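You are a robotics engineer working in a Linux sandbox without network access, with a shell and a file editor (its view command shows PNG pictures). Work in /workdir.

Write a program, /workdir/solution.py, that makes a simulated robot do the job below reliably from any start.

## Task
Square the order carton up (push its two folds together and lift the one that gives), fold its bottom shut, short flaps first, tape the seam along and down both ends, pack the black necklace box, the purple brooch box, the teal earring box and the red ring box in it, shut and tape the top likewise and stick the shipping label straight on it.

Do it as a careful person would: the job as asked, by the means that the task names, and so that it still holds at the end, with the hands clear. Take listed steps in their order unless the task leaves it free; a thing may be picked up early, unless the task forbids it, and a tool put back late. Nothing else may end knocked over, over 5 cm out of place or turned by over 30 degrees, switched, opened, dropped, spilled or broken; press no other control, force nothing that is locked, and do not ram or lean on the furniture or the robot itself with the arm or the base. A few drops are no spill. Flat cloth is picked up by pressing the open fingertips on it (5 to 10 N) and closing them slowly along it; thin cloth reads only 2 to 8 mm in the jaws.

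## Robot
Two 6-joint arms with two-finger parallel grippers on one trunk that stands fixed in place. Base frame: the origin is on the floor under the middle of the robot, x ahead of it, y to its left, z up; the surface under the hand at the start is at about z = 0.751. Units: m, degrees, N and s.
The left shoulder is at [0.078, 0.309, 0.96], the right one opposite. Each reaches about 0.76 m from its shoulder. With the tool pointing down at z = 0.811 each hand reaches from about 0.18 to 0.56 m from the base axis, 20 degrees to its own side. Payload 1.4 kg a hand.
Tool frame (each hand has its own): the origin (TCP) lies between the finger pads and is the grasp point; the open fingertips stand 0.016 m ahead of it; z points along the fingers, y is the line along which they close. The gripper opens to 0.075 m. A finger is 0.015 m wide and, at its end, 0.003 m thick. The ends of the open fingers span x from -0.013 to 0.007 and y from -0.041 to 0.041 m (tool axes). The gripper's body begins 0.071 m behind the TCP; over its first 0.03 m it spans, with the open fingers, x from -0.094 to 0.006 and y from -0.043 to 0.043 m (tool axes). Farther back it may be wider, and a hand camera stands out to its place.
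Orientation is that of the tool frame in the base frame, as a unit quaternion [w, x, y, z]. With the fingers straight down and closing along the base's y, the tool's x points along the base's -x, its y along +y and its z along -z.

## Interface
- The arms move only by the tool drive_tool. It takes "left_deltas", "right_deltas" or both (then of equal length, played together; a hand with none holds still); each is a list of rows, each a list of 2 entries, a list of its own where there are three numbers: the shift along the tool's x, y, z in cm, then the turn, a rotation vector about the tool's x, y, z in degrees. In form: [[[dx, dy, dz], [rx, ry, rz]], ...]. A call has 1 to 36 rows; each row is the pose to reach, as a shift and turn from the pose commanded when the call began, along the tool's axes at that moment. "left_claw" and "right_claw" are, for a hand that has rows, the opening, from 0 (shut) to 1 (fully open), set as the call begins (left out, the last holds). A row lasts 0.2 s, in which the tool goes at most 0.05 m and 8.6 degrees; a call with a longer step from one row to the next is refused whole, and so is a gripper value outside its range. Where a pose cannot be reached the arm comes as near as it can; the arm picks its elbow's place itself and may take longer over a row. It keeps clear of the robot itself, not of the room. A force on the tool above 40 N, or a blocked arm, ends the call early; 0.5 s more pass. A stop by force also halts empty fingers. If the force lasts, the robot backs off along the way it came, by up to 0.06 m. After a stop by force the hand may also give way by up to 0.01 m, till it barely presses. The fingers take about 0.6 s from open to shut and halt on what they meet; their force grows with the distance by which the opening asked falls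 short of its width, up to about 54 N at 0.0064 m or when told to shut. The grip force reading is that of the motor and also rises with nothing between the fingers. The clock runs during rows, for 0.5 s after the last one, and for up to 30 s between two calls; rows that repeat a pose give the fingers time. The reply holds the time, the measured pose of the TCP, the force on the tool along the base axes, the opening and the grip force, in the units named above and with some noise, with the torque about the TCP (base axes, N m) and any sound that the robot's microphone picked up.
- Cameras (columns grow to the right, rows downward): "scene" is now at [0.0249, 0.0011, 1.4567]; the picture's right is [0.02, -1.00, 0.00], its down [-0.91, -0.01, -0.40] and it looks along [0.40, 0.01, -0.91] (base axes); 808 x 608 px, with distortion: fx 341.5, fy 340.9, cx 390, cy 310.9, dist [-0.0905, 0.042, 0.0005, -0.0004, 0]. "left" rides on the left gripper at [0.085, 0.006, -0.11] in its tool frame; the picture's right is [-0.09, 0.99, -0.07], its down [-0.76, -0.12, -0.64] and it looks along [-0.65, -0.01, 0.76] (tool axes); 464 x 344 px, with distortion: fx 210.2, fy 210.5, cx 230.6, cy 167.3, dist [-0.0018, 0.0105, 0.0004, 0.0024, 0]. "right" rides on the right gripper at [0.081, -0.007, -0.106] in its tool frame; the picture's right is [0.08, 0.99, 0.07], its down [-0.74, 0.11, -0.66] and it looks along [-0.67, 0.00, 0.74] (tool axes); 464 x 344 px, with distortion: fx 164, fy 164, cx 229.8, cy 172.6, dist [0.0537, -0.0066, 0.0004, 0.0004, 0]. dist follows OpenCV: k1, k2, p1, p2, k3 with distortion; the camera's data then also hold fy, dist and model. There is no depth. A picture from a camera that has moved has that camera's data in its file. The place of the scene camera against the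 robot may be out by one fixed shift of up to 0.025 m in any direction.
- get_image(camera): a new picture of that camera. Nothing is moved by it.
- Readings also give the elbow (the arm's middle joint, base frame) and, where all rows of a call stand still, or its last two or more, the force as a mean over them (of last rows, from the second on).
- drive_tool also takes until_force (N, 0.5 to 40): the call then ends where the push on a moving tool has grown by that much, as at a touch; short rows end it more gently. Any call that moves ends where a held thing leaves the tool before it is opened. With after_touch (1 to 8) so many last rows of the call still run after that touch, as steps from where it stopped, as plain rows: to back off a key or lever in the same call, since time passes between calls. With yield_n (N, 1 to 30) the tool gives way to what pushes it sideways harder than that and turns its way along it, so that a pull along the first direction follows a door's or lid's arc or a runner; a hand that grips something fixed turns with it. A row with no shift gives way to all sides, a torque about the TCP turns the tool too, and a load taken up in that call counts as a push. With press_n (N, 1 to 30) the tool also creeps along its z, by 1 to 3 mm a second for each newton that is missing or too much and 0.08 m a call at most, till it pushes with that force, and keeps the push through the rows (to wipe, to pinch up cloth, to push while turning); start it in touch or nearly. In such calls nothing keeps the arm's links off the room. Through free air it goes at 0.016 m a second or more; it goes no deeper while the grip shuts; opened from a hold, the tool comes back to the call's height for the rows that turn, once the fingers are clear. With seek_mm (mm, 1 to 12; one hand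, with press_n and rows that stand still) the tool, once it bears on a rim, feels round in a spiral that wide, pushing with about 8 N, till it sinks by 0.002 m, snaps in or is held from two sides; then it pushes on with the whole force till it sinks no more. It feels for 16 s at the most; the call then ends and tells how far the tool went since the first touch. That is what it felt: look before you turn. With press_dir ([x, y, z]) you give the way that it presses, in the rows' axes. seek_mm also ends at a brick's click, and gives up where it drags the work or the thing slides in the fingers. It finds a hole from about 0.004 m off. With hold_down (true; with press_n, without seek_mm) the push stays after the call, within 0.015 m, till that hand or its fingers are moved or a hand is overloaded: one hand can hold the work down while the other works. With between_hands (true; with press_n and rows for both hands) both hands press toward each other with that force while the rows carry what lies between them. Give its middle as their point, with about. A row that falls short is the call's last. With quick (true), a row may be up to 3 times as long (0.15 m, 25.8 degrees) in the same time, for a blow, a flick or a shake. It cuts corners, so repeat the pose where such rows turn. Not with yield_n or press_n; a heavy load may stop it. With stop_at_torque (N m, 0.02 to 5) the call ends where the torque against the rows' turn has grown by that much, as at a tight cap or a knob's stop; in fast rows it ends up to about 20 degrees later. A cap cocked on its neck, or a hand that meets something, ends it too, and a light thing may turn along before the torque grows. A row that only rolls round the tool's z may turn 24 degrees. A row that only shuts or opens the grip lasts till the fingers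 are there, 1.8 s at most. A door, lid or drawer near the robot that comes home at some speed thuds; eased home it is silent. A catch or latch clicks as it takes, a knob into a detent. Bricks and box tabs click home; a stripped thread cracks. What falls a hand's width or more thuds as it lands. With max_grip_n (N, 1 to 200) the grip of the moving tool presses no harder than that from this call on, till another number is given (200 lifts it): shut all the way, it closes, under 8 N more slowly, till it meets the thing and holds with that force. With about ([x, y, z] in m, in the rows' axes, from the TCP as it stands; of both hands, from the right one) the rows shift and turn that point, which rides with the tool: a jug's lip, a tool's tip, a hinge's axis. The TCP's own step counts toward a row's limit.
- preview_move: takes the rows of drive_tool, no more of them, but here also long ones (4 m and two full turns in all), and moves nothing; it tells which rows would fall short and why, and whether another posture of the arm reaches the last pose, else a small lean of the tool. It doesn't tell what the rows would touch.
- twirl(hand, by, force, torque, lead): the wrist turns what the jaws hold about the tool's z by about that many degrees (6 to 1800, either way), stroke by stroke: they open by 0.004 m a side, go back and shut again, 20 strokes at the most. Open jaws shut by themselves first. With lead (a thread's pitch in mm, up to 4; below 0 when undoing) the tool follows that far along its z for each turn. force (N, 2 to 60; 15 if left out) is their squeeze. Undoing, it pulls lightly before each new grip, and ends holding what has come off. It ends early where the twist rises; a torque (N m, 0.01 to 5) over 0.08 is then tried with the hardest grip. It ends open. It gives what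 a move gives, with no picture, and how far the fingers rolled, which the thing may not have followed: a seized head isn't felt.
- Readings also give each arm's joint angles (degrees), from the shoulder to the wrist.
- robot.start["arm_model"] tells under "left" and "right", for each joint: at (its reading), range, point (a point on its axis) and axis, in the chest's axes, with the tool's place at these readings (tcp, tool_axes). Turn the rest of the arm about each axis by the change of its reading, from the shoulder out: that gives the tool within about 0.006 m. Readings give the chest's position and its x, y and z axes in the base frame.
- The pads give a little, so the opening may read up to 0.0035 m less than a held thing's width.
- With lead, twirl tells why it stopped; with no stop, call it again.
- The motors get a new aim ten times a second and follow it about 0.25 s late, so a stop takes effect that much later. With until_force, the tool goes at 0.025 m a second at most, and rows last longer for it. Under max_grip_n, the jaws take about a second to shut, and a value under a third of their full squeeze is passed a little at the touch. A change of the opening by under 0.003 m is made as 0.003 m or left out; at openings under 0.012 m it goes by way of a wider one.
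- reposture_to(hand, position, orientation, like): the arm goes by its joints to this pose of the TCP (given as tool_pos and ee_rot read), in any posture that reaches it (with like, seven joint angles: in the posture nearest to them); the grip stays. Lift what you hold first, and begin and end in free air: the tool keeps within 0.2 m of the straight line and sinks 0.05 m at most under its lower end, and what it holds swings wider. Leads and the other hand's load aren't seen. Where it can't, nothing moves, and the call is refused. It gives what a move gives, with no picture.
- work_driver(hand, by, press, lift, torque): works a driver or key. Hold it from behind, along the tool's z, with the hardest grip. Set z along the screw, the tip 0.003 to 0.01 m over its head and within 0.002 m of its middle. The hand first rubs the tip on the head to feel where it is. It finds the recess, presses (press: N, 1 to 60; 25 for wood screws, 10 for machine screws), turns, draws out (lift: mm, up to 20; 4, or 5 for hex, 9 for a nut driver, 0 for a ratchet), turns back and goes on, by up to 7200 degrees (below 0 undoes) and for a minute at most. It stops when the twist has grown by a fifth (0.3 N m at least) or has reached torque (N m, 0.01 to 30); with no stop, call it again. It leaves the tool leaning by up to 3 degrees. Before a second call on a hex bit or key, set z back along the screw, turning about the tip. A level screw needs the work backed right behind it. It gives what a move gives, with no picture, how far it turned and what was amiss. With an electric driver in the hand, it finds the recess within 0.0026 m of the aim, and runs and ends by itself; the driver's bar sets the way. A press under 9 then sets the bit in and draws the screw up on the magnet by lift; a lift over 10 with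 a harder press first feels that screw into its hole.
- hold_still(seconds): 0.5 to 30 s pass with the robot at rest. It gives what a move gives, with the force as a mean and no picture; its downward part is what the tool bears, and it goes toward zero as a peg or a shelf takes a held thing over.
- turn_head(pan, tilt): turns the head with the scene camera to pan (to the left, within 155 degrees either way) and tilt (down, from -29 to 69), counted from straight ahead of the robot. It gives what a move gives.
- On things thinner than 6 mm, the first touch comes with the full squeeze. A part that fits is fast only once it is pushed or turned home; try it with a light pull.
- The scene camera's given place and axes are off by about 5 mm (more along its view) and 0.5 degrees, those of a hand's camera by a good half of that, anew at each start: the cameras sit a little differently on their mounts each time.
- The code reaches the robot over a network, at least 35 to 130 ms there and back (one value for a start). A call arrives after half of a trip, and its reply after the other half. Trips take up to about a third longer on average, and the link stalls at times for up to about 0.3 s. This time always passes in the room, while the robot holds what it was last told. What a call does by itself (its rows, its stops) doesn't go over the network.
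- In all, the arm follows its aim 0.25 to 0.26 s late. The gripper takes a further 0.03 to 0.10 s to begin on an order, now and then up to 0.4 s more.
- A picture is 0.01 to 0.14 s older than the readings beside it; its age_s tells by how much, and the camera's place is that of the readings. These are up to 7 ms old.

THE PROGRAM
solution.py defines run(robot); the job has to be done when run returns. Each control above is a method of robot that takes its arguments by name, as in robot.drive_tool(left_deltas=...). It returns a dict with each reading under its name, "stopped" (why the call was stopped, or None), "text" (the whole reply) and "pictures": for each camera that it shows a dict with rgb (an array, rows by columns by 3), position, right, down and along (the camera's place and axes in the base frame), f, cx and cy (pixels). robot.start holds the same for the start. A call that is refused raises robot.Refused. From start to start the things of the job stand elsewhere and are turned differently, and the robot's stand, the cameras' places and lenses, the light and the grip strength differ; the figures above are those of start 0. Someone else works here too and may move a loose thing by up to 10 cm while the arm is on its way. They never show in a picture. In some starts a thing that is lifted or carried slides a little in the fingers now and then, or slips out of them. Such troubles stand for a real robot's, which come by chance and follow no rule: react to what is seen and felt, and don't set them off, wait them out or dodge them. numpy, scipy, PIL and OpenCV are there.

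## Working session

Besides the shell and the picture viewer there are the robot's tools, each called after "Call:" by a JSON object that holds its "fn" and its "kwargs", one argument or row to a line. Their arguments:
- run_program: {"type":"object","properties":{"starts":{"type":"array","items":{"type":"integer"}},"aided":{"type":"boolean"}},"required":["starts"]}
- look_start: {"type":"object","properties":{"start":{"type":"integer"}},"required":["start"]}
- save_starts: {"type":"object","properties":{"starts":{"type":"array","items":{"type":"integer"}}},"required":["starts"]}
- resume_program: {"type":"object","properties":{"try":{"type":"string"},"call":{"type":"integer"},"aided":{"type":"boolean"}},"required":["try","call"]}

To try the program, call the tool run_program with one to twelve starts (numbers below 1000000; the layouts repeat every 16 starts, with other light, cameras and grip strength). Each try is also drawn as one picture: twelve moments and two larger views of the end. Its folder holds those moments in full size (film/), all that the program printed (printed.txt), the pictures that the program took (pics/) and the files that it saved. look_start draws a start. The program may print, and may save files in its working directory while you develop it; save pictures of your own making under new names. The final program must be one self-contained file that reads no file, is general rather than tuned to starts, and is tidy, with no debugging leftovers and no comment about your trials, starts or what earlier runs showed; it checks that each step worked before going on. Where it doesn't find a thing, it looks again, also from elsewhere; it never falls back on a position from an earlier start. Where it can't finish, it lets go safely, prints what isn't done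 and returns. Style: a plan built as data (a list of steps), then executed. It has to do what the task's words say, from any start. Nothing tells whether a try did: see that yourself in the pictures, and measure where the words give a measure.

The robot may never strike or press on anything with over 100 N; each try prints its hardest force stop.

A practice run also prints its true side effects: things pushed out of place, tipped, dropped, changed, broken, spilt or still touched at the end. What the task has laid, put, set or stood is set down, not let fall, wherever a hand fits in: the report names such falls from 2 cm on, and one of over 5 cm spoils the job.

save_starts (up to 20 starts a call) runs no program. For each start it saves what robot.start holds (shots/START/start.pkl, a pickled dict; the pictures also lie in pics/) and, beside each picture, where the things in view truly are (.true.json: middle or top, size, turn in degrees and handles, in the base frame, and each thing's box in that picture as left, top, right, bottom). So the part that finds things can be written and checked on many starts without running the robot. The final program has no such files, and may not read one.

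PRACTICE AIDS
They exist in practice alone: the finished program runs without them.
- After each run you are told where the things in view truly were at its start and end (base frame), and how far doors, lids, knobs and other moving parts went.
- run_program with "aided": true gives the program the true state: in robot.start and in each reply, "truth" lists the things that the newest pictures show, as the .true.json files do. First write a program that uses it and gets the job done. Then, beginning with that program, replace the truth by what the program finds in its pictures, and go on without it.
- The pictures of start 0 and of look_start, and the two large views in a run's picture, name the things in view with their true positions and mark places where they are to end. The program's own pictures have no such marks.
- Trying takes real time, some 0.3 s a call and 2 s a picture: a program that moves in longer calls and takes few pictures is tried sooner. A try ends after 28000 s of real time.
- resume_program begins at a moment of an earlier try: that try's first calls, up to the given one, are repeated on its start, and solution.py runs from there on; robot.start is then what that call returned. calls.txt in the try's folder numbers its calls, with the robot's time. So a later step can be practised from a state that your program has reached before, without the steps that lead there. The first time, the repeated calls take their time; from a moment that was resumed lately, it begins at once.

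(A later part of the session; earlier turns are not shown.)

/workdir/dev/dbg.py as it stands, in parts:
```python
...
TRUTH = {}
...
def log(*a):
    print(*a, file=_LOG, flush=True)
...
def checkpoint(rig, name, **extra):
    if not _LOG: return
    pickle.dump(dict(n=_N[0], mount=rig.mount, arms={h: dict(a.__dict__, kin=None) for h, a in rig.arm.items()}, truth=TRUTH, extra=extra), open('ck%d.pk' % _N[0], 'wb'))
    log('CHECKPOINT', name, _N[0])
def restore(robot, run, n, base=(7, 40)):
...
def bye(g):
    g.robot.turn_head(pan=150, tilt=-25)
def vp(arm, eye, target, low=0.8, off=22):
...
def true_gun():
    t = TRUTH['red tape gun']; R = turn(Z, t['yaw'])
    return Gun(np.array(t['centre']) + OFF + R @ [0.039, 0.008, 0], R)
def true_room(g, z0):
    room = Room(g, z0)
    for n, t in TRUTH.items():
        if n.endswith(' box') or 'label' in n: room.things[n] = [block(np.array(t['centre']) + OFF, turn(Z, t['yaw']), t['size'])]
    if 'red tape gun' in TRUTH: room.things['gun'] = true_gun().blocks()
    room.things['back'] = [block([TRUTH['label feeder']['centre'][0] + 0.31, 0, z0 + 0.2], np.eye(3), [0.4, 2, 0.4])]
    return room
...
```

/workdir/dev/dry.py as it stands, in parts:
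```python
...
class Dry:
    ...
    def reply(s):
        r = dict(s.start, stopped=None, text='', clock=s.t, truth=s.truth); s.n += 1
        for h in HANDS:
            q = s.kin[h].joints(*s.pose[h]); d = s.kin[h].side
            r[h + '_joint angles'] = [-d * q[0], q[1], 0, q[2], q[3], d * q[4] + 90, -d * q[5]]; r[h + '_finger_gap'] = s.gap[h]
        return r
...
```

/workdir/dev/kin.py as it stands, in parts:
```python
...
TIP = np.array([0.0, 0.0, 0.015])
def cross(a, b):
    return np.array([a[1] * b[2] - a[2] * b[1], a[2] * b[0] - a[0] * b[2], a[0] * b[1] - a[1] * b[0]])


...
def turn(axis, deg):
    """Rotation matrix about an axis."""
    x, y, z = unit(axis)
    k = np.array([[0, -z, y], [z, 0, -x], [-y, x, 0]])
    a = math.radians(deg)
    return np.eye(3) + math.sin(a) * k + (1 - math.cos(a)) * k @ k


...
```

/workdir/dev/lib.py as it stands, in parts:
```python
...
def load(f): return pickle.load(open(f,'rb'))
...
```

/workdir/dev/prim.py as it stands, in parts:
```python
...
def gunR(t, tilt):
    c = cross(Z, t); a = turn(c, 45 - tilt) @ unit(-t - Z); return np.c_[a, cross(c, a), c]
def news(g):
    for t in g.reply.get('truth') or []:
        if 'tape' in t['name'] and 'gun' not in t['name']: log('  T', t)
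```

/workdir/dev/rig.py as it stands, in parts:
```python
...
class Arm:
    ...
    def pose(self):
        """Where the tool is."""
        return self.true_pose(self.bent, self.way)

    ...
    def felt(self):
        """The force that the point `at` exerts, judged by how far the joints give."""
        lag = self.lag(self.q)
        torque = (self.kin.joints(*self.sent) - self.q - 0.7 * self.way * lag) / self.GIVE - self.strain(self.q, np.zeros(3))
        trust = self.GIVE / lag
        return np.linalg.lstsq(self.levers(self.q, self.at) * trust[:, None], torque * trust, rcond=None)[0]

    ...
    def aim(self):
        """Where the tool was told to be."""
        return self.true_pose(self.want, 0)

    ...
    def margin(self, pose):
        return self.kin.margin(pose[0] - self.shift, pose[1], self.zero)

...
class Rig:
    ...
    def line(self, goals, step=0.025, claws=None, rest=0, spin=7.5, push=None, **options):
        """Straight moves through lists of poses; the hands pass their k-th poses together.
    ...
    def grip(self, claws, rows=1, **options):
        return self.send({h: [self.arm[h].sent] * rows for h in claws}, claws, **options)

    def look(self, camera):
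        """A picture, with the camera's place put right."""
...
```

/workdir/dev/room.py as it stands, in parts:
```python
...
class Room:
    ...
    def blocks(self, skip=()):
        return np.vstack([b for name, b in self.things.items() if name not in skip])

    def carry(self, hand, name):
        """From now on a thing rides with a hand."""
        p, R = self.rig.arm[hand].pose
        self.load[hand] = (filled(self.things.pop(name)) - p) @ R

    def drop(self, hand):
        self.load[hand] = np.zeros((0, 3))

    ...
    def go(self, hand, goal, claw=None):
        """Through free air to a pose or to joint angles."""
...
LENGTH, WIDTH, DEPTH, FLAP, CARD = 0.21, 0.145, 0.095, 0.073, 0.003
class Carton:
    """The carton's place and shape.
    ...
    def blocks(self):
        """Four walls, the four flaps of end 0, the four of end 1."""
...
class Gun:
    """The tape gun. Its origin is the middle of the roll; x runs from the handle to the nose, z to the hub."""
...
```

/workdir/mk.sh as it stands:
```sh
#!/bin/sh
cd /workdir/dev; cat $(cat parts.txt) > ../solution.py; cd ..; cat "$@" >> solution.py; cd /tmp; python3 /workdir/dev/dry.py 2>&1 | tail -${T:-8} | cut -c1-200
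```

```bash
cd /workdir && ./lg 40 300; cat dev/cam.py dev/calib.py; cat sh.py
```

```text
/workdir/runs/030_start3/
[33.92  62.926] 0.0003937660065501461
#141 t=178 l[420 -124 925] e[-2 -1 0] f[0 0 0] g32.0 r[474 -181 1106] e[-3 3 0] f[0 0 -6] g22.0 heard: rip C[0.408,-0.224,0.865] y-47 t90 fbf=90 gun[0.485,-0.196,1.071] y-47 t90 kbf=90 ktf=1.5 label[0.592,0.126,0.82] y-123 t0 lbf=98 lw=87 rbf=98
#142 t=180 l[490 -109 933] e[-2 3 7] f[-1 1 0] g32.0  ktf=1.6
#143 t=181 l[491 -108 924] e[-1 3 -1] f[0 0 -8] g32.0  C[0.407,-0.224,0.865] y-47 t90 gun[0.485,-0.197,1.071] y-47 t90 ktf=1.4
#144 t=186 r[338 -33 1082] e[0 -2 1] f[-1 0 -4] g21.7 heard: rip, rip, rip C[0.408,-0.223,0.865] y-47 t90 gun[0.363,-0.063,1.065] y-48 t90 ktf=2.1
   roller s 92 c 0 z 14 tilt 50 F [ 0.6  0.3 -3.9]
#145 t=191 r[297 11 1038] e[0 -2 -2] f[-1 0 -3] g21.7  gun[0.325,-0.022,1.036] y-48 t89
   roller s 105 c 3 z 13 tilt 29 F [ 1.   0.5 -3.4]
PIC 146s ftf=1
#147 t=194 r[286 21 1022] e[2 -6 -2] f[0 0 -2] g21.7  gun[0.313,-0.012,1.024] y-50 t89
   roller s 108 c 7 z 12 tilt 23 F [-0.2  0.3 -1.8]
#148 t=196 r[283 19 1007] e[5 -14 0] f[0 0 -1] g21.7  gun[0.31,-0.016,1.014] y-52 t89
   roller s 101 c 17 z 13 tilt 18 F [ 0.3  0.3 -0.8]
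#149 t=197 r[284 16 993] e[6 -18 16] f[0 0 -6] g22.0  gun[0.309,-0.02,1.004] y-53 t88
   roller s 92 c 23 z 11 tilt 13 F [-0.4  0.1 -5.7]
#150 t=199 r[285 13 970] e[7 -21 23] f[0 -1 -10] g22.2  ftf=1.2 gun[0.309,-0.022,0.987] y-54 t86 ktf=1.8
   roller s 84 c 29 z 4 tilt 8 F [ -0.2   0.8 -10.1]
PIC 151s 
CHECKPOINT down 151
#152 t=201 r[307 -13 1011] e[12 -28 31] f[1 0 -11] g22.2  gun[0.331,-0.052,1.018] y-56 t89 ktf=1.9
   roller s 68 c 29 z 5 tilt 22 F [ -0.6  -0.5 -10.5]
#153 t=203 r[327 -31 1039] e[16 -29 38] f[1 1 -10] g22.2  gun[0.351,-0.07,1.038] y-55 t90 ktf=2.5
   roller s 60 c 20 z 6 tilt 32 F [ -0.1  -1.5 -10.3]
#154 t=204 r[344 -44 1059] e[20 -27 46] f[1 2 -10] g22.2 heard: snap, rip C[0.409,-0.222,0.865] y-47 t90 gun[0.368,-0.081,1.052] y-53 t93 ktf=2.9
   roller s 58 c 7 z 7 tilt 40 F [ 0.3 -1.9 -9.7]
PIC 155s ftf=0
PIC 156l 


class View:
    """One picture with its lens and its place."""

    def __init__(self, pic):
        self.rgb = np.ascontiguousarray(pic["rgb"], np.uint8)
        self.p = np.array(pic["position"], float)
        u, _, vt = np.linalg.svd(np.column_stack([pic["right"], pic["down"], pic["along"]]))
        self.R = u @ vt
        self.given = self.p, self.R
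        self.f = np.array([pic["f"], pic.get("fy", pic["f"])], float)
        self.c = np.array([pic["cx"], pic["cy"]], float)
        self.dist = np.array(pic.get("dist", np.zeros(5)), float)

    def project(self, points):
        """Pixels of points; those behind or far beside the camera land far outside the picture."""
        local = (np.asarray(points, float) - self.p) @ self.R
        depth = np.maximum(local[..., 2], 1e-3)
        x, y = local[..., 0] / depth, local[..., 1] / depth
        k1, k2, p1, p2, k3 = self.dist
        r2 = np.minimum(x * x + y * y, 3.5)
        s = 1 + r2 * (k1 + r2 * (k2 + r2 * k3))
        a, b = np.clip(x, -2, 2), np.clip(y, -2, 2)
        return np.stack([x * s + 2 * p1 * a * b + p2 * (r2 + 2 * a * a),
                         y * s + p1 * (r2 + 2 * b * b) + 2 * p2 * a * b], -1) * self.f + self.c

    def rays(self, pixels):
        pixels = np.asarray(pixels, float)
        K = np.array([[self.f[0], 0, self.c[0]], [0, self.f[1], self.c[1]], [0, 0, 1]])
        n = cv2.undistortPointsIter(pixels.reshape(-1, 1, 2), K, self.dist, None, None, (cv2.TERM_CRITERIA_COUNT, 25, 0))
        return (np.c_[n.reshape(-1, 2), np.ones(len(n))] @ self.R.T).reshape(pixels.shape[:-1] + (3,))

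    def on_level(self, pixels, z):
        d = self.rays(pixels)
        return self.p + d * ((z - self.p[2]) / d[..., 2:])

    def inside(self, pixels, border=2):
        h, w = self.rgb.shape[:2]
        return ((pixels[..., 0] >= border) & (pixels[..., 0] < w - 1 - border)
                & (pixels[..., 1] >= border) & (pixels[..., 1] < h - 1 - border))


def sample(image, pixels):
    """Image values between the pixels."""
    grid = np.asarray(pixels, np.float32)
    flat = grid.reshape(-1, grid.shape[-2], 2)
    return cv2.remap(image, flat, None, cv2.INTER_LINEAR, borderMode=cv2.BORDER_REPLICATE).reshape(grid.shape[:-1] + image.shape[2:])


def colour_planes(view):
    """The picture as lightness and two colour differences, which shadows change little."""
    if not hasattr(view, "planes"):
        r, g, b = np.log(cv2.GaussianBlur(view.rgb.astype(np.float32), (0, 0), 0.6) + 12).transpose(2, 0, 1)
        view.planes = np.dstack([0.3 * r + 0.5 * g + 0.2 * b, r - g, (r + g) / 2 - b])
    return view.planes


def strung(segments, counts=None, spacing=0.005):
    """Points along segments (n x 2 x 3), their directions, and how many each segment got."""
    segments = np.asarray(segments, float)
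    runs = segments[:, 1] - segments[:, 0]
    lengths = np.linalg.norm(runs, axis=1)
    if counts is None:
        counts = np.maximum(1, np.round(lengths / spacing)).astype(int)
    owner = np.repeat(np.arange(len(counts)), counts)
    share = (np.arange(len(owner)) - np.repeat(np.cumsum(counts) - counts, counts) + 0.5) / counts[owner]
    return segments[owner, 0] + share[:, None] * runs[owner], (runs / lengths[:, None])[owner], counts


def edge_profile(view, points, directions, reach, mix):
    """How sharply the picture changes across the expected edges, within reach pixels of them."""
    pixels = view.project(points)
    along = view.project(points + 1e-4 * directions) - pixels
    along /= np.linalg.norm(along, axis=1, keepdims=True) + 1e-12
    normal = along[:, ::-1] * [1, -1]
    offsets = np.arange(-reach - 1, reach + 1.1, 0.5)
    strip = pixels[:, None] + offsets[:, None] * normal[:, None]
    values = sum(sample(colour_planes(view), strip + s * along[:, None]) for s in (-1.2, 0, 1.2)) / 3
    return pixels, normal, offsets[2:-2], np.linalg.norm((values[:, 4:] - values[:, :-4]) * mix, axis=2)


def fit_edges(views, model, x, spread, reaches=(6, 4, 3, 2, 2), seen=None, mix=(1, 2, 2), faint=0.05, spacing=0.005):
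    """Move a wire model onto the pictures' edges.

    model(x, view) gives the segments, seen(x, view, points) which points of them show.
    Returns the parameters and the share of visible points that lie on an edge.
    """
    x, spread = np.array(x, float), np.array(spread, float)
    first, share = x.copy(), 0.0
    for reach in reaches:
        slopes, misses, weights = [], [], []
        for view in views:
            points, directions, counts = strung(model(x, view), spacing=spacing)
            pixels, normal, offsets, strength = edge_profile(view, points, directions, reach, mix)
            rows = np.arange(len(points))
            inner = strength[:, 1:-1]
            peaks = np.where((inner >= strength[:, :-2]) & (inner >= strength[:, 2:]), inner, 0)
            k = (np.sqrt(peaks) * np.exp(-0.5 * (offsets[1:-1] / reach) ** 2)).argmax(1)
            low, top, high = strength[rows, k], strength[rows, k + 1], strength[rows, k + 2]
            shown = view.inside(pixels) & (seen(x, view, points) if seen else True)
            moved = [view.project(strung(model(x + 0.01 * e, view), counts)[0]) - pixels for e in np.diag(spread)]
            slopes.append(100 * np.sum(np.array(moved) * normal, 2).T[shown])
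            misses.append((offsets[k + 1] + np.clip(0.25 * (high - low) / (2 * top - low - high + 1e-9), -0.25, 0.25))[shown])
            weights.append(np.clip(peaks[rows, k] / faint - 1, 0, 1)[shown])
        slope, miss, weight = np.vstack(slopes), np.concatenate(misses), np.concatenate(weights)
        step = np.zeros(len(x))
        for scale in (reach, reach / 2, reach / 3, reach / 4):
            w = weight / (1 + ((miss - slope @ step) / scale) ** 2) ** 2 / 2
            step = np.linalg.solve((slope.T * w) @ slope + np.eye(len(x)), (slope.T * w) @ miss - (x - first) / spread)
        x += step * spread
        share = float(np.sum(weight * (np.abs(miss - slope @ step) < 1)) / max(len(miss), 12))
    return x, share


# ---------------------------------------------------------------- self-calibration

MIRROR = np.array([-1, 1, 1, 1, -1, -1])
SURVEY = np.array([[15, 25, 66, 80, 6, 6], [-17, 25, 55, 82, 14, -60], [8, 8, 98, 52, -12, -80],
                   [27, -15, 138, 20, -22, -23], [37, -4, 116, 35, -29, 15], [11, 38, 58, 82, -2, 87],
                   [-14, 12, 100, 42, 35, 80], [-32, 0, 142, 4, 59, 50], [-32, 0, 108, 45, 32, -20]], float)
ASIDE = np.array([-70.0, 8, 90, 75, 0, 0])


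def both(q):
    return {"left": q * MIRROR, "right": q}


def features(view):
    """Directions (camera axes) and descriptors of the picture's spots, the gripper left out."""
    spots, words = cv2.SIFT_create(1500, contrastThreshold=0.015).detectAndCompute(cv2.cvtColor(view.rgb, cv2.COLOR_RGB2GRAY), None)
    rays = view.rays(np.array([s.pt for s in spots]) - 0.25)
    rays /= np.linalg.norm(rays, axis=1, keepdims=True)
    return rays @ view.R, np.sqrt(words / words.sum(1, keepdims=True))


def skew(a, b, base):
    """Angle by which two rays from the ends of a base line miss each other."""
    spread = np.sum(np.cross(a, base) ** 2 + np.cross(b, base) ** 2, -1)
    return np.sum(np.cross(a, b) * base, -1) / np.sqrt(spread + 1e-12)


def match_views(views):
    found = [features(v) for v in views]
    pairs = []
    for i, j in zip(*np.triu_indices(len(views), 1)):
        alike = found[i][1] @ found[j][1].T
        own, other = np.arange(len(alike)), alike.argmax(1)
        best, mutual = alike[own, other].copy(), alike.argmax(0)[other] == own
        alike[own, other] = 0
        keep = mutual & (1 - best < 0.65 * (1 - alike.max(1)))
        a, b = found[i][0][keep], found[j][0][other[keep]]
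        ra, rb, base = a @ views[i].R.T, b @ views[j].R.T, unit(views[j].p - views[i].p)
        keep = (np.abs(skew(ra, rb, base)) < 0.1) & (ra @ base > rb @ base - 0.1)
        if views[i].camera == views[j].camera:
            keep &= np.linalg.norm(a - b, axis=1) > 0.02
        if keep.sum() > 3:
            pairs.append(np.c_[np.tile([i, j], (keep.sum(), 1)), a[keep], b[keep]])
    pairs = np.vstack(pairs)
    return pairs[:, 0].astype(int), pairs[:, 1].astype(int), pairs[:, 2:5], pairs[:, 5:]


def calibrate(rig, views):
    """Find the joints' zero errors and the cameras' seats that make all pictures agree.

    Returns the points of the room that the pictures have in common.
    """
    i, j, a, b = match_views(views)
    seat = [0.002] * 3 + [0.25] * 3
    zero = [0.4, 0.4, 0.4, 2.5, 2.5, 3.0]
    spread = np.array(zero + seat + zero + seat + [0.01] * 3 + [0.6] * 3 + [0.003] * 6)
    slack = np.tile([0.0004] * 3 + [0.07] * 3, len(views))
    shared, size = len(spread), len(spread) + len(slack)

    def places(x):
        errors = (x[:shared] * spread).reshape(6, 6)
        for k, h in enumerate(HANDS):
            rig.arm[h].set_errors(errors[2 * k], errors[5, 3 * k:3 * k + 3])
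            rig.mount[h] = errors[2 * k + 1]
        rig.mount["scene"] = errors[4]
        for v in views:
            rig.correct(v)
        return np.array([np.r_[v.p, rotvec(v.R @ v.given[1].T)] for v in views]) + (x[shared:] * slack).reshape(-1, 6)

    given = np.array([v.given[1] for v in views])

    def lines(first, second):
        return (np.einsum("nij,nj->ni", (from_rotvec(first[:, 3:]) @ given)[i], a),
                np.einsum("nij,nj->ni", (from_rotvec(second[:, 3:]) @ given)[j], b), second[j, :3] - first[i, :3])

    x, nudges = np.zeros(size), 1e-5 * np.eye(6)
    cells = np.repeat(np.arange(len(i)), 12), (np.c_[i, j].repeat(6, 1) * 6 + np.arange(12) % 6).ravel()
    for k, scale in enumerate([0.05, 0.03, 0.03, 0.02, 0.012, 0.008, 0.005, 0.005, 0.003, 0.003] + [0.002] * 20):
        if k in (0, 10):
            moved = np.stack([(places(x + 0.01 * e) - places(x - 0.01 * e)).ravel() / 0.02 for e in np.eye(size)[:shared]], 1)
            chain = np.c_[moved, np.diag(slack)]
        at = places(x)
        miss = skew(*lines(at, at))
        slope = np.stack([skew(*lines(at + e, at)) for e in nudges] + [skew(*lines(at, at + e)) for e in nudges], 1)
        weight = 1 / (1 + (miss / scale) ** 2) / scale
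        slope = csr_matrix((((slope - miss[:, None]) * 1e5 * weight[:, None]).ravel(), cells), shape=(len(i), len(slack)))
        x -= np.linalg.solve(chain.T @ (slope.T @ slope).toarray() @ chain + np.eye(size), chain.T @ (slope.T @ (weight * miss)) + x)
    at = places(x)
    rig.debug = x[shared:].reshape(-1, 6), slope, at
    ra, rb, base = lines(at, at)
    across = np.cross(ra, rb)
    good = (np.abs(skew(ra, rb, base)) < 0.003) & (np.linalg.norm(across, axis=1) > 0.3)
    reach = np.sum(np.cross(base, rb) * across, 1) / (np.sum(across ** 2, 1) + 1e-12)
    return (at[i, :3] + ra * reach[:, None])[good & (reach > 0.1)]


def table_height(points):
    """The level at which most points near the robot lie."""
    z = points[(points[:, 0] > 0.2) & (points[:, 0] < 0.75) & (np.abs(points[:, 1]) < 0.6), 2]
    levels = np.arange(0.725, 0.775, 0.0002)
    return levels[np.exp(-0.5 * ((z[:, None] - levels) / 0.0012) ** 2).sum(0).argmax()]


def survey(rig):
    views = []
    rig.take(rig.robot.turn_head(pan=-12, tilt=58))
    for q in SURVEY:
        rig.swing(both(q))
        rig.take(rig.robot.hold_still(seconds=0.5))
        views += [rig.look(h) for h in HANDS]
    rig.swing(both(ASIDE))
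    views.append(rig.look("scene"))
    return views, calibrate(rig, views)
#!/usr/bin/env python3
# ./sh.py run cols scale name[:x0,y0,x1,y1][:r] ...   -> v/m.png
import sys, glob, cv2, numpy as np
run, cols, sc = sys.argv[1], int(sys.argv[2]), float(sys.argv[3])
d = sorted(glob.glob('/workdir/runs/*'))[-1] if run == '-' else glob.glob('/workdir/runs/%03d_*' % int(run))[0]
ims = []
for a in sys.argv[4:]:
    p = a.split(':')
    for f in sorted(glob.glob(d + '/' + p[0] + '.png')):
        im = cv2.imread(f)
        for o in p[1:]:
            if o == 'r': im = im[::-1, ::-1]
            else: x0, y0, x1, y1 = map(int, o.split(',')); im = im[y0:y1, x0:x1]
        im = cv2.resize(im, None, fx=sc, fy=sc, interpolation=cv2.INTER_CUBIC if sc > 1 else cv2.INTER_AREA)
        cv2.putText(im, f.split('/')[-1][:-4], (3, 14), 0, 0.5, (0, 255, 255), 1); ims.append(im)
h = max(i.shape[0] for i in ims); w = max(i.shape[1] for i in ims)
M = np.zeros((h * ((len(ims) + cols - 1) // cols), w * cols, 3), np.uint8)
for k, i in enumerate(ims): M[k // cols * h:k // cols * h + i.shape[0], k % cols * w:k % cols * w + i.shape[1]] = i
cv2.imwrite('/workdir/v/m.png', M); print(M.shape)
```

```bash
cd /workdir && cat > dev/exp24.py <<'EOF'
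def run(robot):
    g, ex = restore(robot, 30, 145, base=(29, 140)); z0 = ex['z0']; RG = ex['RG']; c = Carton(**ex['c'])
    room = true_room(g, z0); room.things['carton'] = c.blocks(); del room.things['gun']
    A, L = g.arm['right'], g.arm['left']
    t = -c.R[:, 0]; top = c.p + (DEPTH / 2 + 0.002) * Z; n = c.R[:, 1]
    def at(s, z, tilt):
        R = gunR(t, tilt) @ RG; return top + s * t + z * Z - R @ A.at, R
    def where():
        p, R = A.pose; d = p + R @ A.at - top; k = cross(Z, t); a = (R @ RG.T)[:, 0]
        log('   roller s %.0f c %.0f z %.0f tilt %.0f' % (1000 * d @ t, 1000 * d @ k, 1000 * d[2], math.degrees(math.atan2(-a[2], -a @ t))), 'F', np.round([A.felt @ t, A.felt @ k, A.felt[2]], 1)); news(g)
    def mv(ps, F, **k):
        g.line({'right': [at(*p) for p in ps]}, push={'right': F[0] * t + F[1] * Z}, **{'step': 0.006, **k}); where()
    mv([(0.126, 0.012, 30)], (0.8, 0), step=0.004)
    mv([(0.130, 0.0, 27), (0.126, -0.012, 24)], (0.3, -0.5), step=0.004)
    mv([(0.121, -0.02, 22)], (-3, -0.8), step=0.003)
    mv([(0.121, -0.06, 22)], (-3, -0.8)); g.look('scene')
    checkpoint(g, 'down', **ex)
    for tilt in (35, 45, 52, 60):
        mv([(0.121, -0.06, tilt)], (-3, 0))
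        if 'snap' in g.reply['text']: break
    g.look('scene')
    mv([(0.15, -0.055, tilt)], (0, 0)); g.look('scene'); g.look('left')
    bye(g)
EOF
./mk.sh dev/prim.py dev/exp24.py
```

```text
   roller s 99 c 20 z -1 tilt 17 F [-1.8 -0.6 -3.5]
   roller s 99 c 20 z -42 tilt 17 F [-1.8 -0.6 -3.5]
   roller s 95 c 9 z -31 tilt 31 F [-0.1  0.5 -2.8]
   roller s 92 c 3 z -28 tilt 41 F [-0.1  0.5 -3. ]
   roller s 90 c -3 z -25 tilt 48 F [-0.2  0.3 -3.2]
   roller s 88 c -11 z -21 tilt 56 F [-0.4 -0.1 -3.6]
   roller s 150 c -23 z -28 tilt 60 F [-0.5 -0.9 -4.4]
dry ok: 14 calls, 16 s
```

Call:
{"fn": "resume_program", "kwargs": {
  "try": "030_start3",
  "call": 145,
  "aided": true
}}

```text
start 3: the program ran to its end; ended at 209 s after 13 calls; force stops 0; side effects: order carton back bottom is still touched; order gun is still touched; picture: runs/031_start3/film.png
truly, at the start (base frame, m): order carton middle [0.466, -0.13, 0.746], turned -87.0 degrees; black necklace box middle [0.392, 0.201, 0.759], turned -120.0 degrees; order carton inside top [0.424, -0.132, 0.82], turned -87.0 degrees; purple brooch box middle [0.351, 0.082, 0.761], turned -90.0 degrees; teal earring box middle [0.457, 0.096, 0.76], turned -101.0 degrees; red ring box middle [0.498, 0.204, 0.765], turned -83.0 degrees; shipping label middle [0.595, 0.101, 0.82], turned -95.0 degrees; order carton left bottom flap middle [0.384, -0.101, 0.752], turned to 0.0 degrees (shut 90.0, open 0.0); order carton front bottom flap middle [0.382, -0.133, 0.746], turned to 0.0 degrees (shut 90.0, open 0.0); order carton left wall middle [0.465, -0.097, 0.752], turned to 2.0 degrees (shut 90.0, open 0.0); order carton back bottom flap middle [0.389, -0.278, 0.755], turned to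 0.0 degrees (shut 90.0, open 0.0); order carton back wall middle [0.473, -0.274, 0.755], turned to 178.0 degrees (shut 90.0, open 0.0); order carton left top flap middle [0.545, -0.093, 0.752], turned to 0.0 degrees (shut 90.0, open 0.0); order carton front top flap middle [0.55, -0.126, 0.746], turned to 0.0 degrees (shut 90.0, open 0.0); order carton back top flap middle [0.557, -0.271, 0.755], turned to 0.0 degrees (shut 90.0, open 0.0); label feeder middle [0.621, 0.098, 0.782], turned -95.0 degrees
truly, at the end (base frame, m): black necklace box middle [0.392, 0.201, 0.759], turned -120.0 degrees; purple brooch box middle [0.351, 0.082, 0.761], turned -90.0 degrees; teal earring box middle [0.457, 0.096, 0.76], turned -101.0 degrees; red ring box middle [0.498, 0.204, 0.765], turned -83.0 degrees; order carton back bottom flap middle [0.496, -0.154, 0.913], turned to 90.5 degrees (shut 90.0, open 0.0); red tape gun middle [0.329, -0.023, 0.996], turned -47.0 degrees; order carton back wall middle [0.523, -0.129, 0.865], turned to 92.7 degrees (shut 90.0, open 0.0); order carton front bottom flap middle [0.437, -0.2, 0.913], turned to 90.5 degrees (shut 90.0, open 0.0); order carton left wall middle [0.394, -0.099, 0.865], turned to 87.3 degrees (shut 90.0, open 0.0); order carton back top flap middle [0.522, -0.13, 0.781], turned to 1.9 degrees (shut 90.0, open 0.0); order carton left top flap middle [0.393, -0.099, 0.785], turned to -0.5 degrees (shut 90.0, open 0.0)
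truly, parts that move: order carton left bottom flap turns from 90 (shut) to 0 (open) degrees: 0 at the start, 0 to 98.3 on the way, 98.1 at the end; order carton front bottom flap turns from 90 (shut) to 0 (open) degrees: 0 at the start, 0 to 90.5 on the way, 90.5 at the end; order carton left wall turns from 90 (shut) to 0 (open) degrees: 2 at the start, 2 to 87.3 on the way, 87.3 at the end; order carton back bottom flap turns from 90 (shut) to 0 (open) degrees: 0 at the start, 0 to 90.5 on the way, 90.5 at the end; order carton back wall turns from 90 (shut) to 0 (open) degrees: 178 at the start, 92.7 to 178 on the way, 92.7 at the end; order carton left top flap turns from 90 (shut) to 0 (open) degrees: 0 at the start, -0.5 to 0 on the way, -0.5 at the end; order carton front top flap turns from 90 (shut) to 0 (open) degrees: 0 at the start, 0 to 0.9 on the way, 0.9 at the end; order carton back top flap turns from 90 (shut) to 0 (open) degrees: 0 at the start, 0 to 2.1 on the way, 1.9 at the end
```

```bash
cd /workdir && ./lg 40 300
```

```text
/workdir/runs/031_start3/
#146 t=193 r[281 30 1036] e[-3 3 -4] f[0 0 1] g21.7  C[0.408,-0.223,0.865] y-47 t90 fbf=90 gun[0.31,-0.002,1.032] y-47 t90 kbf=90 ktf=2.1 label[0.592,0.126,0.82] y-123 t0 lbf=98 lw=87 rbf=98
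   roller s 133 c -2 z 5 tilt 31 F [0.2 0.1 0.8]
#147 t=196 r[276 37 998] e[-1 2 -2] f[-1 0 1] g21.7  gun[0.305,0.004,0.999] y-47 t90
   roller s 129 c -2 z -16 tilt 24 F [0.7 0.3 0.7]
#148 t=197 r[278 31 984] e[0 -3 -3] f[2 -2 -1] g21.7  gun[0.305,-0.002,0.987] y-48 t90
   roller s 118 c 4 z -21 tilt 21 F [-2.8 -0.1 -0.6]
#149 t=199 r[277 31 945] e[0 -3 -2] f[2 -2 -1] g21.7  gun[0.305,-0.002,0.948] y-48 t90 ktf=2.0
   roller s 118 c 4 z -61 tilt 21 F [-3.1 -0.5 -0.5]
PIC 150s ftf=1
CHECKPOINT down 150
#151 t=201 r[296 13 979] e[1 -2 -1] f[1 -2 0] g21.7  C[0.409,-0.224,0.865] y-47 t90 gun[0.324,-0.02,0.972] y-48 t90
   roller s 118 c 2 z -60 tilt 35 F [-2.6  0.4 -0.3]
#152 t=203 r[312 -6 1000] e[1 -3 -1] f[2 -2 -1] g21.7  gun[0.338,-0.037,0.987] y-48 t90 ktf=1.9
   roller s 116 c 3 z -59 tilt 44 F [-2.7  0.  -0.5]
#153 t=205 r[326 -20 1013] e[2 -3 0] f[1 -2 0] g21.7 heard: snap C[0.41,-0.225,0.865] y-47 t90 gun[0.35,-0.049,0.994] y-48 t90
   roller s 115 c 2 z -59 tilt 51 F [-2.3  0.3 -0.3]
PIC 154s 
#155 t=206 r[303 5 1015] e[-1 0 -3] f[-1 0 1] g21.7  gun[0.329,-0.023,0.996] y-47 t90
   roller s 151 c 1 z -58 tilt 52 F [0.4 0.9 0.7]
PIC 156s 
PIC 157l 
```

```bash
cd /workdir && ./sh.py - 2 2.2 '154s:250,230,560,520' '156s:250,230,560,520'
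```

```text
(638, 1364, 3)
```

View /workdir/v/m.png

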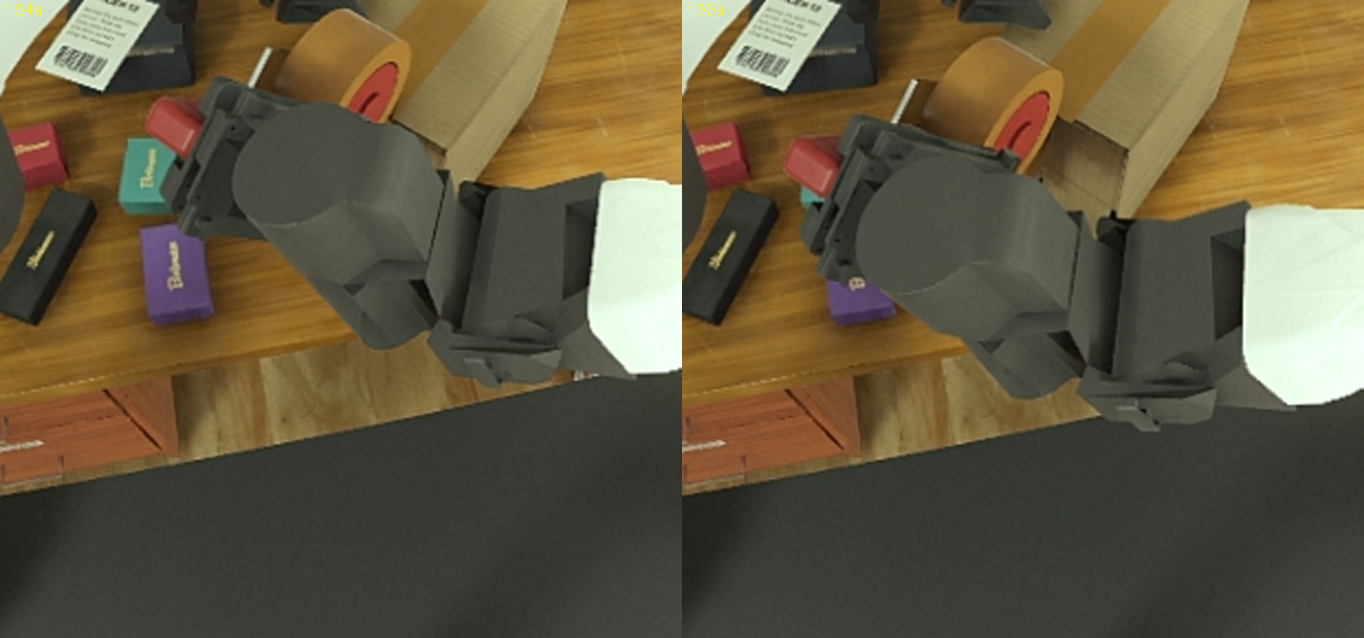

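```bash
cd /workdir && cat > dev/exp25.py <<'EOF'
def run(robot):
    import glob
    G0 = pickle.load(open(glob.glob('/workdir/runs/007_*/ck40.pk')[0], 'rb'))['truth']['red tape gun']
    g, ex = restore(robot, 31, 155, base=(29, 140)); z0 = ex['z0']; RG = ex['RG']; c = Carton(**ex['c'])
    room = true_room(g, z0); room.things['carton'] = c.blocks()
    A, L = g.arm['right'], g.arm['left']
    p, R = A.pose; room.things['gun'] = Gun(p + R @ A.at - R @ RG.T @ Gun.ROLLER, R @ RG.T).blocks(); room.carry('right', 'gun')
    TRUTH['red tape gun'] = G0; G = true_gun(); log(G0)
    g.line({'left': L.aim}, rest=1, push={'left': 0 * Z}); g.line({'left': (L.aim[0] + 0.04 * Z, L.aim[1])})
    for a in range(0, 35):
        R = turn(Z, a) @ G.R @ RG; pose = G.at([-0.039, 0, 0]) + R @ RG.T @ (Gun.ROLLER + [0.039, 0, 0]) - R @ A.at, R; above = pose[0] + 0.07 * Z, R
        if min(A.margin(pose), A.margin(above)) > 3: break
    log('askew', a)
    room.go('right', above); g.line({'right': (pose[0] + 0.004 * Z, R)}, step=0.015); A.weight = 0; g.line({'right': pose}, rest=1)
    g.grip({'right': 0.6}); room.drop('right'); A.at = TIP; g.line({'right': above}); room.things['gun'] = G.blocks()
    g.look('scene')
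    t = -c.R[:, 0]
    room.go('right', vp(A, c.p - 0.24 * t + 0.1 * Z - 0.05 * c.R[:, 1], c.p - 0.105 * t)); g.look('right')
    room.go('left', vp(L, c.p + 0.24 * t + 0.12 * Z, c.p + 0.105 * t, low=0.86)); g.look('left')
    checkpoint(g, 'taped', **ex)
    bye(g)
EOF
./mk.sh dev/prim.py dev/exp25.py
```

```text
    room.go('right', vp(A, c.p - 0.24 * t + 0.1 * Z - 0.05 * c.R[:, 1], c.p - 0.105 * t)); g.look('right')
                     ~~^^^^^^^^^^^^^^^^^^^^^^^^^^^^^^^^^^^^^^^^^^^^^^^^^^^^^^^^^^^^^^^^^
  File "/workdir/solution.py", line 971, in vp
    m = min(arm.margin(pose), 30) - abs(arm.joints(pose)[5]) * 0.05 if arm.margin(pose) > -80 else -99
                                        ~~~~~~~~~~^^^^^^
  File "/workdir/solution.py", line 224, in joints
    raise Trouble(f"the {self.hand} arm is too short for a move")
<run_path>.Trouble: the right arm is too short for a move
```

Call:
{"fn": "resume_program", "kwargs": {
  "try": "031_start3",
  "call": 155,
  "aided": true
}}

```text
start 3: the program crashed; ended at 225 s after 9 calls; force stops 0; side effects: none; picture: runs/032_start3/film.png
truly, at the start (base frame, m): order carton middle [0.466, -0.13, 0.746], turned -87.0 degrees; black necklace box middle [0.392, 0.201, 0.759], turned -120.0 degrees; order carton inside top [0.424, -0.132, 0.82], turned -87.0 degrees; purple brooch box middle [0.351, 0.082, 0.761], turned -90.0 degrees; teal earring box middle [0.457, 0.096, 0.76], turned -101.0 degrees; red ring box middle [0.498, 0.204, 0.765], turned -83.0 degrees; shipping label middle [0.595, 0.101, 0.82], turned -95.0 degrees; order carton left bottom flap middle [0.384, -0.101, 0.752], turned to 0.0 degrees (shut 90.0, open 0.0); order carton front bottom flap middle [0.382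, -0.133, 0.746], turned to 0.0 degrees (shut 90.0, open 0.0); order carton left wall middle [0.465, -0.097, 0.752], turned to 2.0 degrees (shut 90.0, open 0.0); order carton back bottom flap middle [0.389, -0.278, 0.755], turned to 0.0 degrees (shut 90.0, open 0.0); order carton back wall middle [0.473, -0.274, 0.755], turned to 178.0 degrees (shut 90.0, open 0.0); order carton left top flap middle [0.545, -0.093, 0.752], turned to 0.0 degrees (shut 90.0, open 0.0); order carton front top flap middle [0.55, -0.126, 0.746], turned to 0.0 degrees (shut 90.0, open 0.0); order carton back top flap middle [0.557, -0.271, 0.755], turned to 0.0 degrees (shut 90.0, open 0.0); label feeder middle [0.621, 0.098, 0.782], turned -95.0 degrees
truly, at the end (base frame, m): order carton middle [0.41, -0.226, 0.865], turned -47.0 degrees; black necklace box middle [0.392, 0.201, 0.759], turned -120.0 degrees; order carton inside top [0.464, -0.175, 0.908], turned -47.0 degrees; purple brooch box middle [0.351, 0.082, 0.761], turned -90.0 degrees; teal earring box middle [0.457, 0.096, 0.76], turned -101.0 degrees; red ring box middle [0.498, 0.204, 0.765], turned -83.0 degrees; shipping label middle [0.592, 0.126, 0.82], turned -123.0 degrees; order carton back bottom flap middle [0.496, -0.154, 0.913], turned to 90.5 degrees (shut 90.0, open 0.0); order carton left bottom flap middle [0.417, -0.127, 0.904], turned to 98.1 degrees (shut 90.0, open 0.0); red tape gun middle [0.557, -0.461, 0.774], turned 33.0 degrees; order carton back wall middle [0.523, -0.129, 0.865], turned to 92.7 degrees (shut 90.0, open 0.0); order carton front bottom flap middle [0.437, -0.2, 0.913], turned to 90.5 degrees (shut 90.0, open 0.0); order carton left wall middle [0.394, -0.099, 0.865], turned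 to 87.3 degrees (shut 90.0, open 0.0); order carton right wall middle [0.54, -0.255, 0.865], turned to 87.3 degrees (shut 90.0, open 0.0); order carton back top flap middle [0.522, -0.13, 0.781], turned to 1.9 degrees (shut 90.0, open 0.0); order carton left top flap middle [0.393, -0.099, 0.785], turned to -0.5 degrees (shut 90.0, open 0.0)
truly, parts that move: order carton left bottom flap turns from 90 (shut) to 0 (open) degrees: 0 at the start, 0 to 98.1 on the way, 98.1 at the end; order carton front bottom flap turns from 90 (shut) to 0 (open) degrees: 0 at the start, 0 to 90.5 on the way, 90.5 at the end; order carton left wall turns from 90 (shut) to 0 (open) degrees: 2 at the start, 2 to 87.3 on the way, 87.3 at the end; order carton back bottom flap turns from 90 (shut) to 0 (open) degrees: 0 at the start, 0 to 90.5 on the way, 90.5 at the end; order carton back wall turns from 90 (shut) to 0 (open) degrees: 178 at the start, 92.7 to 178 on the way, 92.7 at the end; order carton left top flap turns from 90 (shut) to 0 (open) degrees: 0 at the start, -0.5 to 0 on the way, -0.5 at the end; order carton front top flap turns from 90 (shut) to 0 (open) degrees: 0 at the start, 0 to 0.9 on the way, 0.9 at the end; order carton back top flap turns from 90 (shut) to 0 (open) degrees: 0 at the start, 0 to 2.1 on the way, 1.9 at the end
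Traceback (most recent call last):
  File "solution.py", line 1070, in run
    room.go('right', vp(A, c.p - 0.24 * t + 0.1 * Z - 0.05 * c.R[:, 1], c.p - 0.105 * t)); g.look('right')
                     ~~^^^^^^^^^^^^^^^^^^^^^^^^^^^^^^^^^^^^^^^^^^^^^^^^^^^^^^^^^^^^^^^^^
  File "solution.py", line 971, in vp
    m = min(arm.margin(pose), 30) - abs(arm.joints(pose)[5]) * 0.05 if arm.margin(pose) > -80 else -99
                                        ~~~~~~~~~~^^^^^^
  File "solution.py", line 224, in joints
    raise Trouble(f"the {self.hand} arm is too short for a move")
<run_path>.Trouble: the right arm is too short for a move
```

```bash
cd /workdir && ./lg 40 300; ./sh.py - 3 1.4 '*s:300,200,620,520' '*r:r' '*l:r'
```

```text
/workdir/runs/032_start3/
{'name': 'red tape gun', 'centre': [0.552, -0.458, 0.774], 'size': [0.307, 0.125, 0.058], 'yaw': 28.0, 'tilt': 0, 'foot_top_z': [0.745, 0.803], 'handles': [[0.478, -0.518, 0.774]]}
#156 t=207 l[490 -110 928] e[-2 2 3] f[0 0 0] g32.0  C[0.41,-0.226,0.865] y-47 t90 fbf=90 gun[0.329,-0.023,0.996] y-47 t90 kbf=90 ktf=1.9 label[0.592,0.126,0.82] y-123 t0 lw=87 rbf=98
#157 t=208 l[491 -110 967] e[0 1 2] f[-1 1 0] g32.0  
askew 5
#158 t=219 r[547 -422 902] e[19 75 67] f[1 1 -1] g22.0  gun[0.559,-0.382,0.891] y52 t23
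#159 t=220 r[529 -497 835] e[1 -1 0] f[-1 0 0] g21.7  gun[0.554,-0.461,0.836] y33 t3
#160 t=222 r[529 -499 773] e[1 -3 4] f[1 0 -1] g21.7  gun[0.557,-0.46,0.776] y33 t2
#161 t=223 r[530 -497 773] e[2 -1 8] f[1 0 -1] g21.7  gun[0.557,-0.46,0.775] y33 t1
#162 t=224 r[529 -497 769] e[1 -1 3] f[1 0 -1] g44.7  gun[0.557,-0.461,0.774] y33 t0
#163 t=225 r[529 -497 836] e[1 -1 1] f[0 0 -1] g44.7  
PIC 164s ftf=1 lbf=98
(448, 1344, 3)
```

View /workdir/v/m.png

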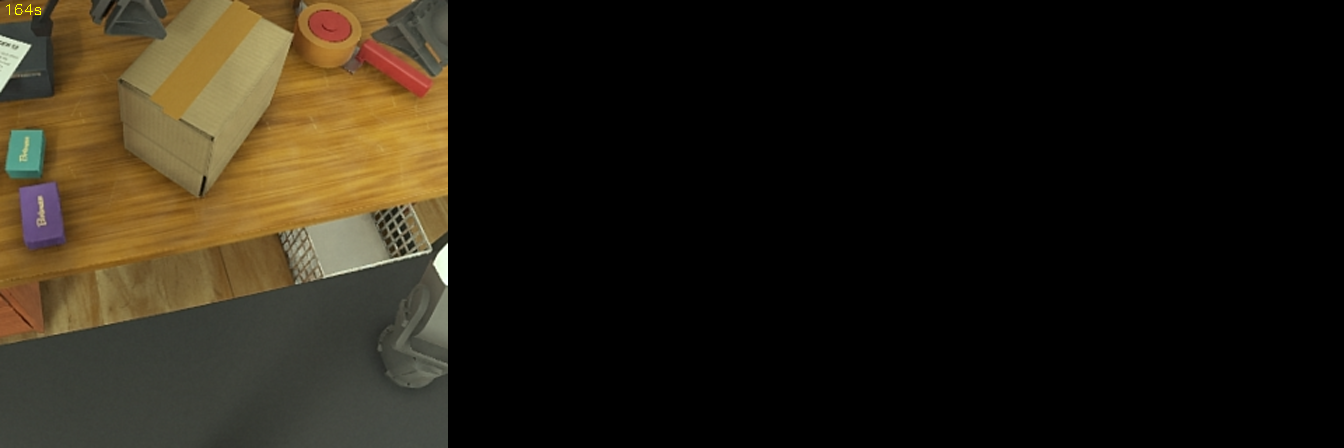

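```bash
cd /workdir && sed -i 's/if arm.margin(pose) > -80 else -99/if arm.margin(pose) > 0 else -99/' dev/dbg.py && cat > dev/exp25.py <<'EOF'
def run(robot):
    g, ex = restore(robot, 32, 163, base=(29, 140)); z0 = ex['z0']; RG = ex['RG']; c = Carton(**ex['c'])
    room = true_room(g, z0); room.things['carton'] = c.blocks()
    A, L = g.arm['right'], g.arm['left']
    t = -c.R[:, 0]
    room.go('right', vp(A, c.p - 0.2 * t + 0.13 * Z - 0.03 * c.R[:, 1], c.p - 0.105 * t + 0.02 * Z, low=0.8)); g.look('right')
    room.go('left', vp(L, c.p + 0.22 * t + 0.13 * Z, c.p + 0.105 * t, low=0.86)); g.look('left')
    checkpoint(g, 'taped', **ex)
    bye(g)
EOF
./mk.sh dev/prim.py dev/exp25.py
```

```text
    r = Dry(int(sys.argv[1]) if len(sys.argv) > 1 else 3); run(r); print('dry ok: %d calls, %.0f s' % (r.n, r.t))
                                                           ~~~^^^
  File "/workdir/solution.py", line 1055, in run
    room = true_room(g, z0); room.things['carton'] = c.blocks()
  File "/workdir/solution.py", line 1001, in true_room
    if n.endswith(' box') or 'label' in n: room.things[n] = [block(np.array(t['centre']) + OFF, turn(Z, t['yaw']), t['size'])]
                                                                                                        ~^^^^^^^
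KeyError: 'yaw'
```

```bash
cd /workdir && sed -i "s/turn(Z, t\['yaw'\]), t\['size'\])\]/turn(Z, t.get('yaw', 0)), t['size'])]/" dev/dbg.py && ./mk.sh dev/prim.py dev/exp25.py; python3 - <<'EOF'
import pickle,glob
f=open(glob.glob('/workdir/runs/032*/calls.pkl')[0],'rb')
seen=set()
while True:
    try: c=pickle.load(f)
    except EOFError: break
    if c['n']==158: print(c['reply']['text'][:1500]); print(len(c['call']['right_deltas']), c['call'].get('quick'))
    for t in c['reply'].get('truth') or []:
        if 'yaw' not in t and t['name'] not in seen: seen.add(t['name']); print(c['n'], t)
EOF
```

```text
    r = Dry(int(sys.argv[1]) if len(sys.argv) > 1 else 3); run(r); print('dry ok: %d calls, %.0f s' % (r.n, r.t))
                                                           ~~~^^^
  File "/workdir/solution.py", line 1055, in run
    room = true_room(g, z0); room.things['carton'] = c.blocks()
  File "/workdir/solution.py", line 1001, in true_room
    if n.endswith(' box') or 'label' in n: room.things[n] = [block(np.array(t['centre']) + OFF, turn(Z, t.get('yaw', 0)), t['size'])]
                                                                                                                          ~^^^^^^^^
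KeyError: 'size'
156 {'name': 'order carton back bottom flap', 'centre': [0.496, -0.154, 0.913], 'handles': [[0.498, -0.198, 0.912]], 'moves': 'turns', 'axis': [0.69, -0.73, 0.0], 'pivot': [0.523, -0.129, 0.913], 'now': 90.5, 'shut_open': [90.0, 0.0]}
156 {'name': 'order carton back wall', 'centre': [0.523, -0.129, 0.865], 'moves': 'turns', 'axis': [0.0, 0.0, 1.0], 'pivot': [0.593, -0.206, 0.865], 'now': 92.7, 'shut_open': [90.0, 0.0]}
156 {'name': 'order carton front bottom flap', 'centre': [0.437, -0.2, 0.913], 'handles': [[0.434, -0.156, 0.912]], 'moves': 'turns', 'axis': [-0.69, 0.73, 0.0], 'pivot': [0.41, -0.226, 0.913], 'now': 90.5, 'shut_open': [90.0, 0.0]}
156 {'name': 'order carton left wall', 'centre': [0.394, -0.099, 0.865], 'moves': 'turns', 'axis': [0.0, 0.0, 1.0], 'pivot': [0.45, -0.053, 0.865], 'now': 87.3, 'shut_open': [90.0, 0.0]}
156 {'name': 'order carton right bottom flap', 'centre': [0.516, -0.227, 0.905], 'handles': [[0.48, -0.221, 0.901]], 'moves': 'turns', 'axis': [-0.76, -0.65, 0.0], 'pivot': [0.539, -0.255, 0.909], 'now': 97.7, 'shut_open': [90.0, 0.0]}
156 {'name': 'order carton back top flap', 'centre': [0.522, -0.13, 0.781], 'handles': [[0.521, -0.13, 0.753]], 'moves': 'turns', 'axis': [-0.69, 0.73, 0.0], 'pivot': [0.523, -0.129, 0.818], 'now': 1.9, 'shut_open': [90.0, 0.0]}
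156 {'name': 'order carton left top flap', 'centre': [0.393, -0.099, 0.785], 'handles': [[0.393, -0.099, 0.756]], 'moves': 'turns', 'axis': [-0.76, -0.65, 0.0], 'pivot': [0.394, -0.099, 0.821], 'now': -0.5, 'shut_open': [90.0, 0.0]}
156 {'name': 'label printer print button', 'centre': [0.871, -0.114, 0.832], 'handles': [[0.871, -0.114, 0.835]], 'moves': 'slides', 'axis': [0.0, 0.0, -1.0], 'now': -0.0, 'shut_open': [0.0, 0.002]}
clock: 219.0
left_tool_pos: [0.4898, -0.1115, 0.9821]
left_ee_rot: [0.358, 0.676, 0.497, -0.409]
left_wrist_force: [-10.0, 5.2, -2.7]
left_torque: [-0.02, -0.1, 0.0]
left_finger_gap: 0.032
left_grasp_force: 0.0
left_joint angles: [31.6, 57.6, 0.0, 35.1, 51.1, 30.4, -54.6]
left_elbow: [0.267, 0.1731, 1.1009]
right_tool_pos: [0.5493, -0.4172, 0.9022]
right_ee_rot: [0.083, 0.853, 0.485, 0.173]
right_wrist_force: [1.5, -1.3, -1.2]
right_torque: [-0.33, 0.17, 0.04]
right_finger_gap: 0.022
right_grasp_force: 51.2
right_joint angles: [-21.4, 33.7, 0.0, 84.6, 41.5, 80.7, 100.9]
right_elbow: [0.2149, -0.361, 1.1801]
right joints allow a turn about the tool's z of: [10.0, -230.0]
chest position: [0.0001, 0.0001, 0.9598]
chest axes: [[1.0, 0.0, -0.0001], [0.0, 1.0, 0.0], [0.0001, 0.0, 1.0]]
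head pan, tilt: [-12.0, 57.9]
36 True
```

```bash
cd /workdir && sed -i "s/if n.endswith(' box') or 'label' in n:/if 'size' in t and (n.endswith(' box') or 'label' in n):/" dev/dbg.py && ./mk.sh dev/prim.py dev/exp25.py
```

```text
dry ok: 5 calls, 5 s
```

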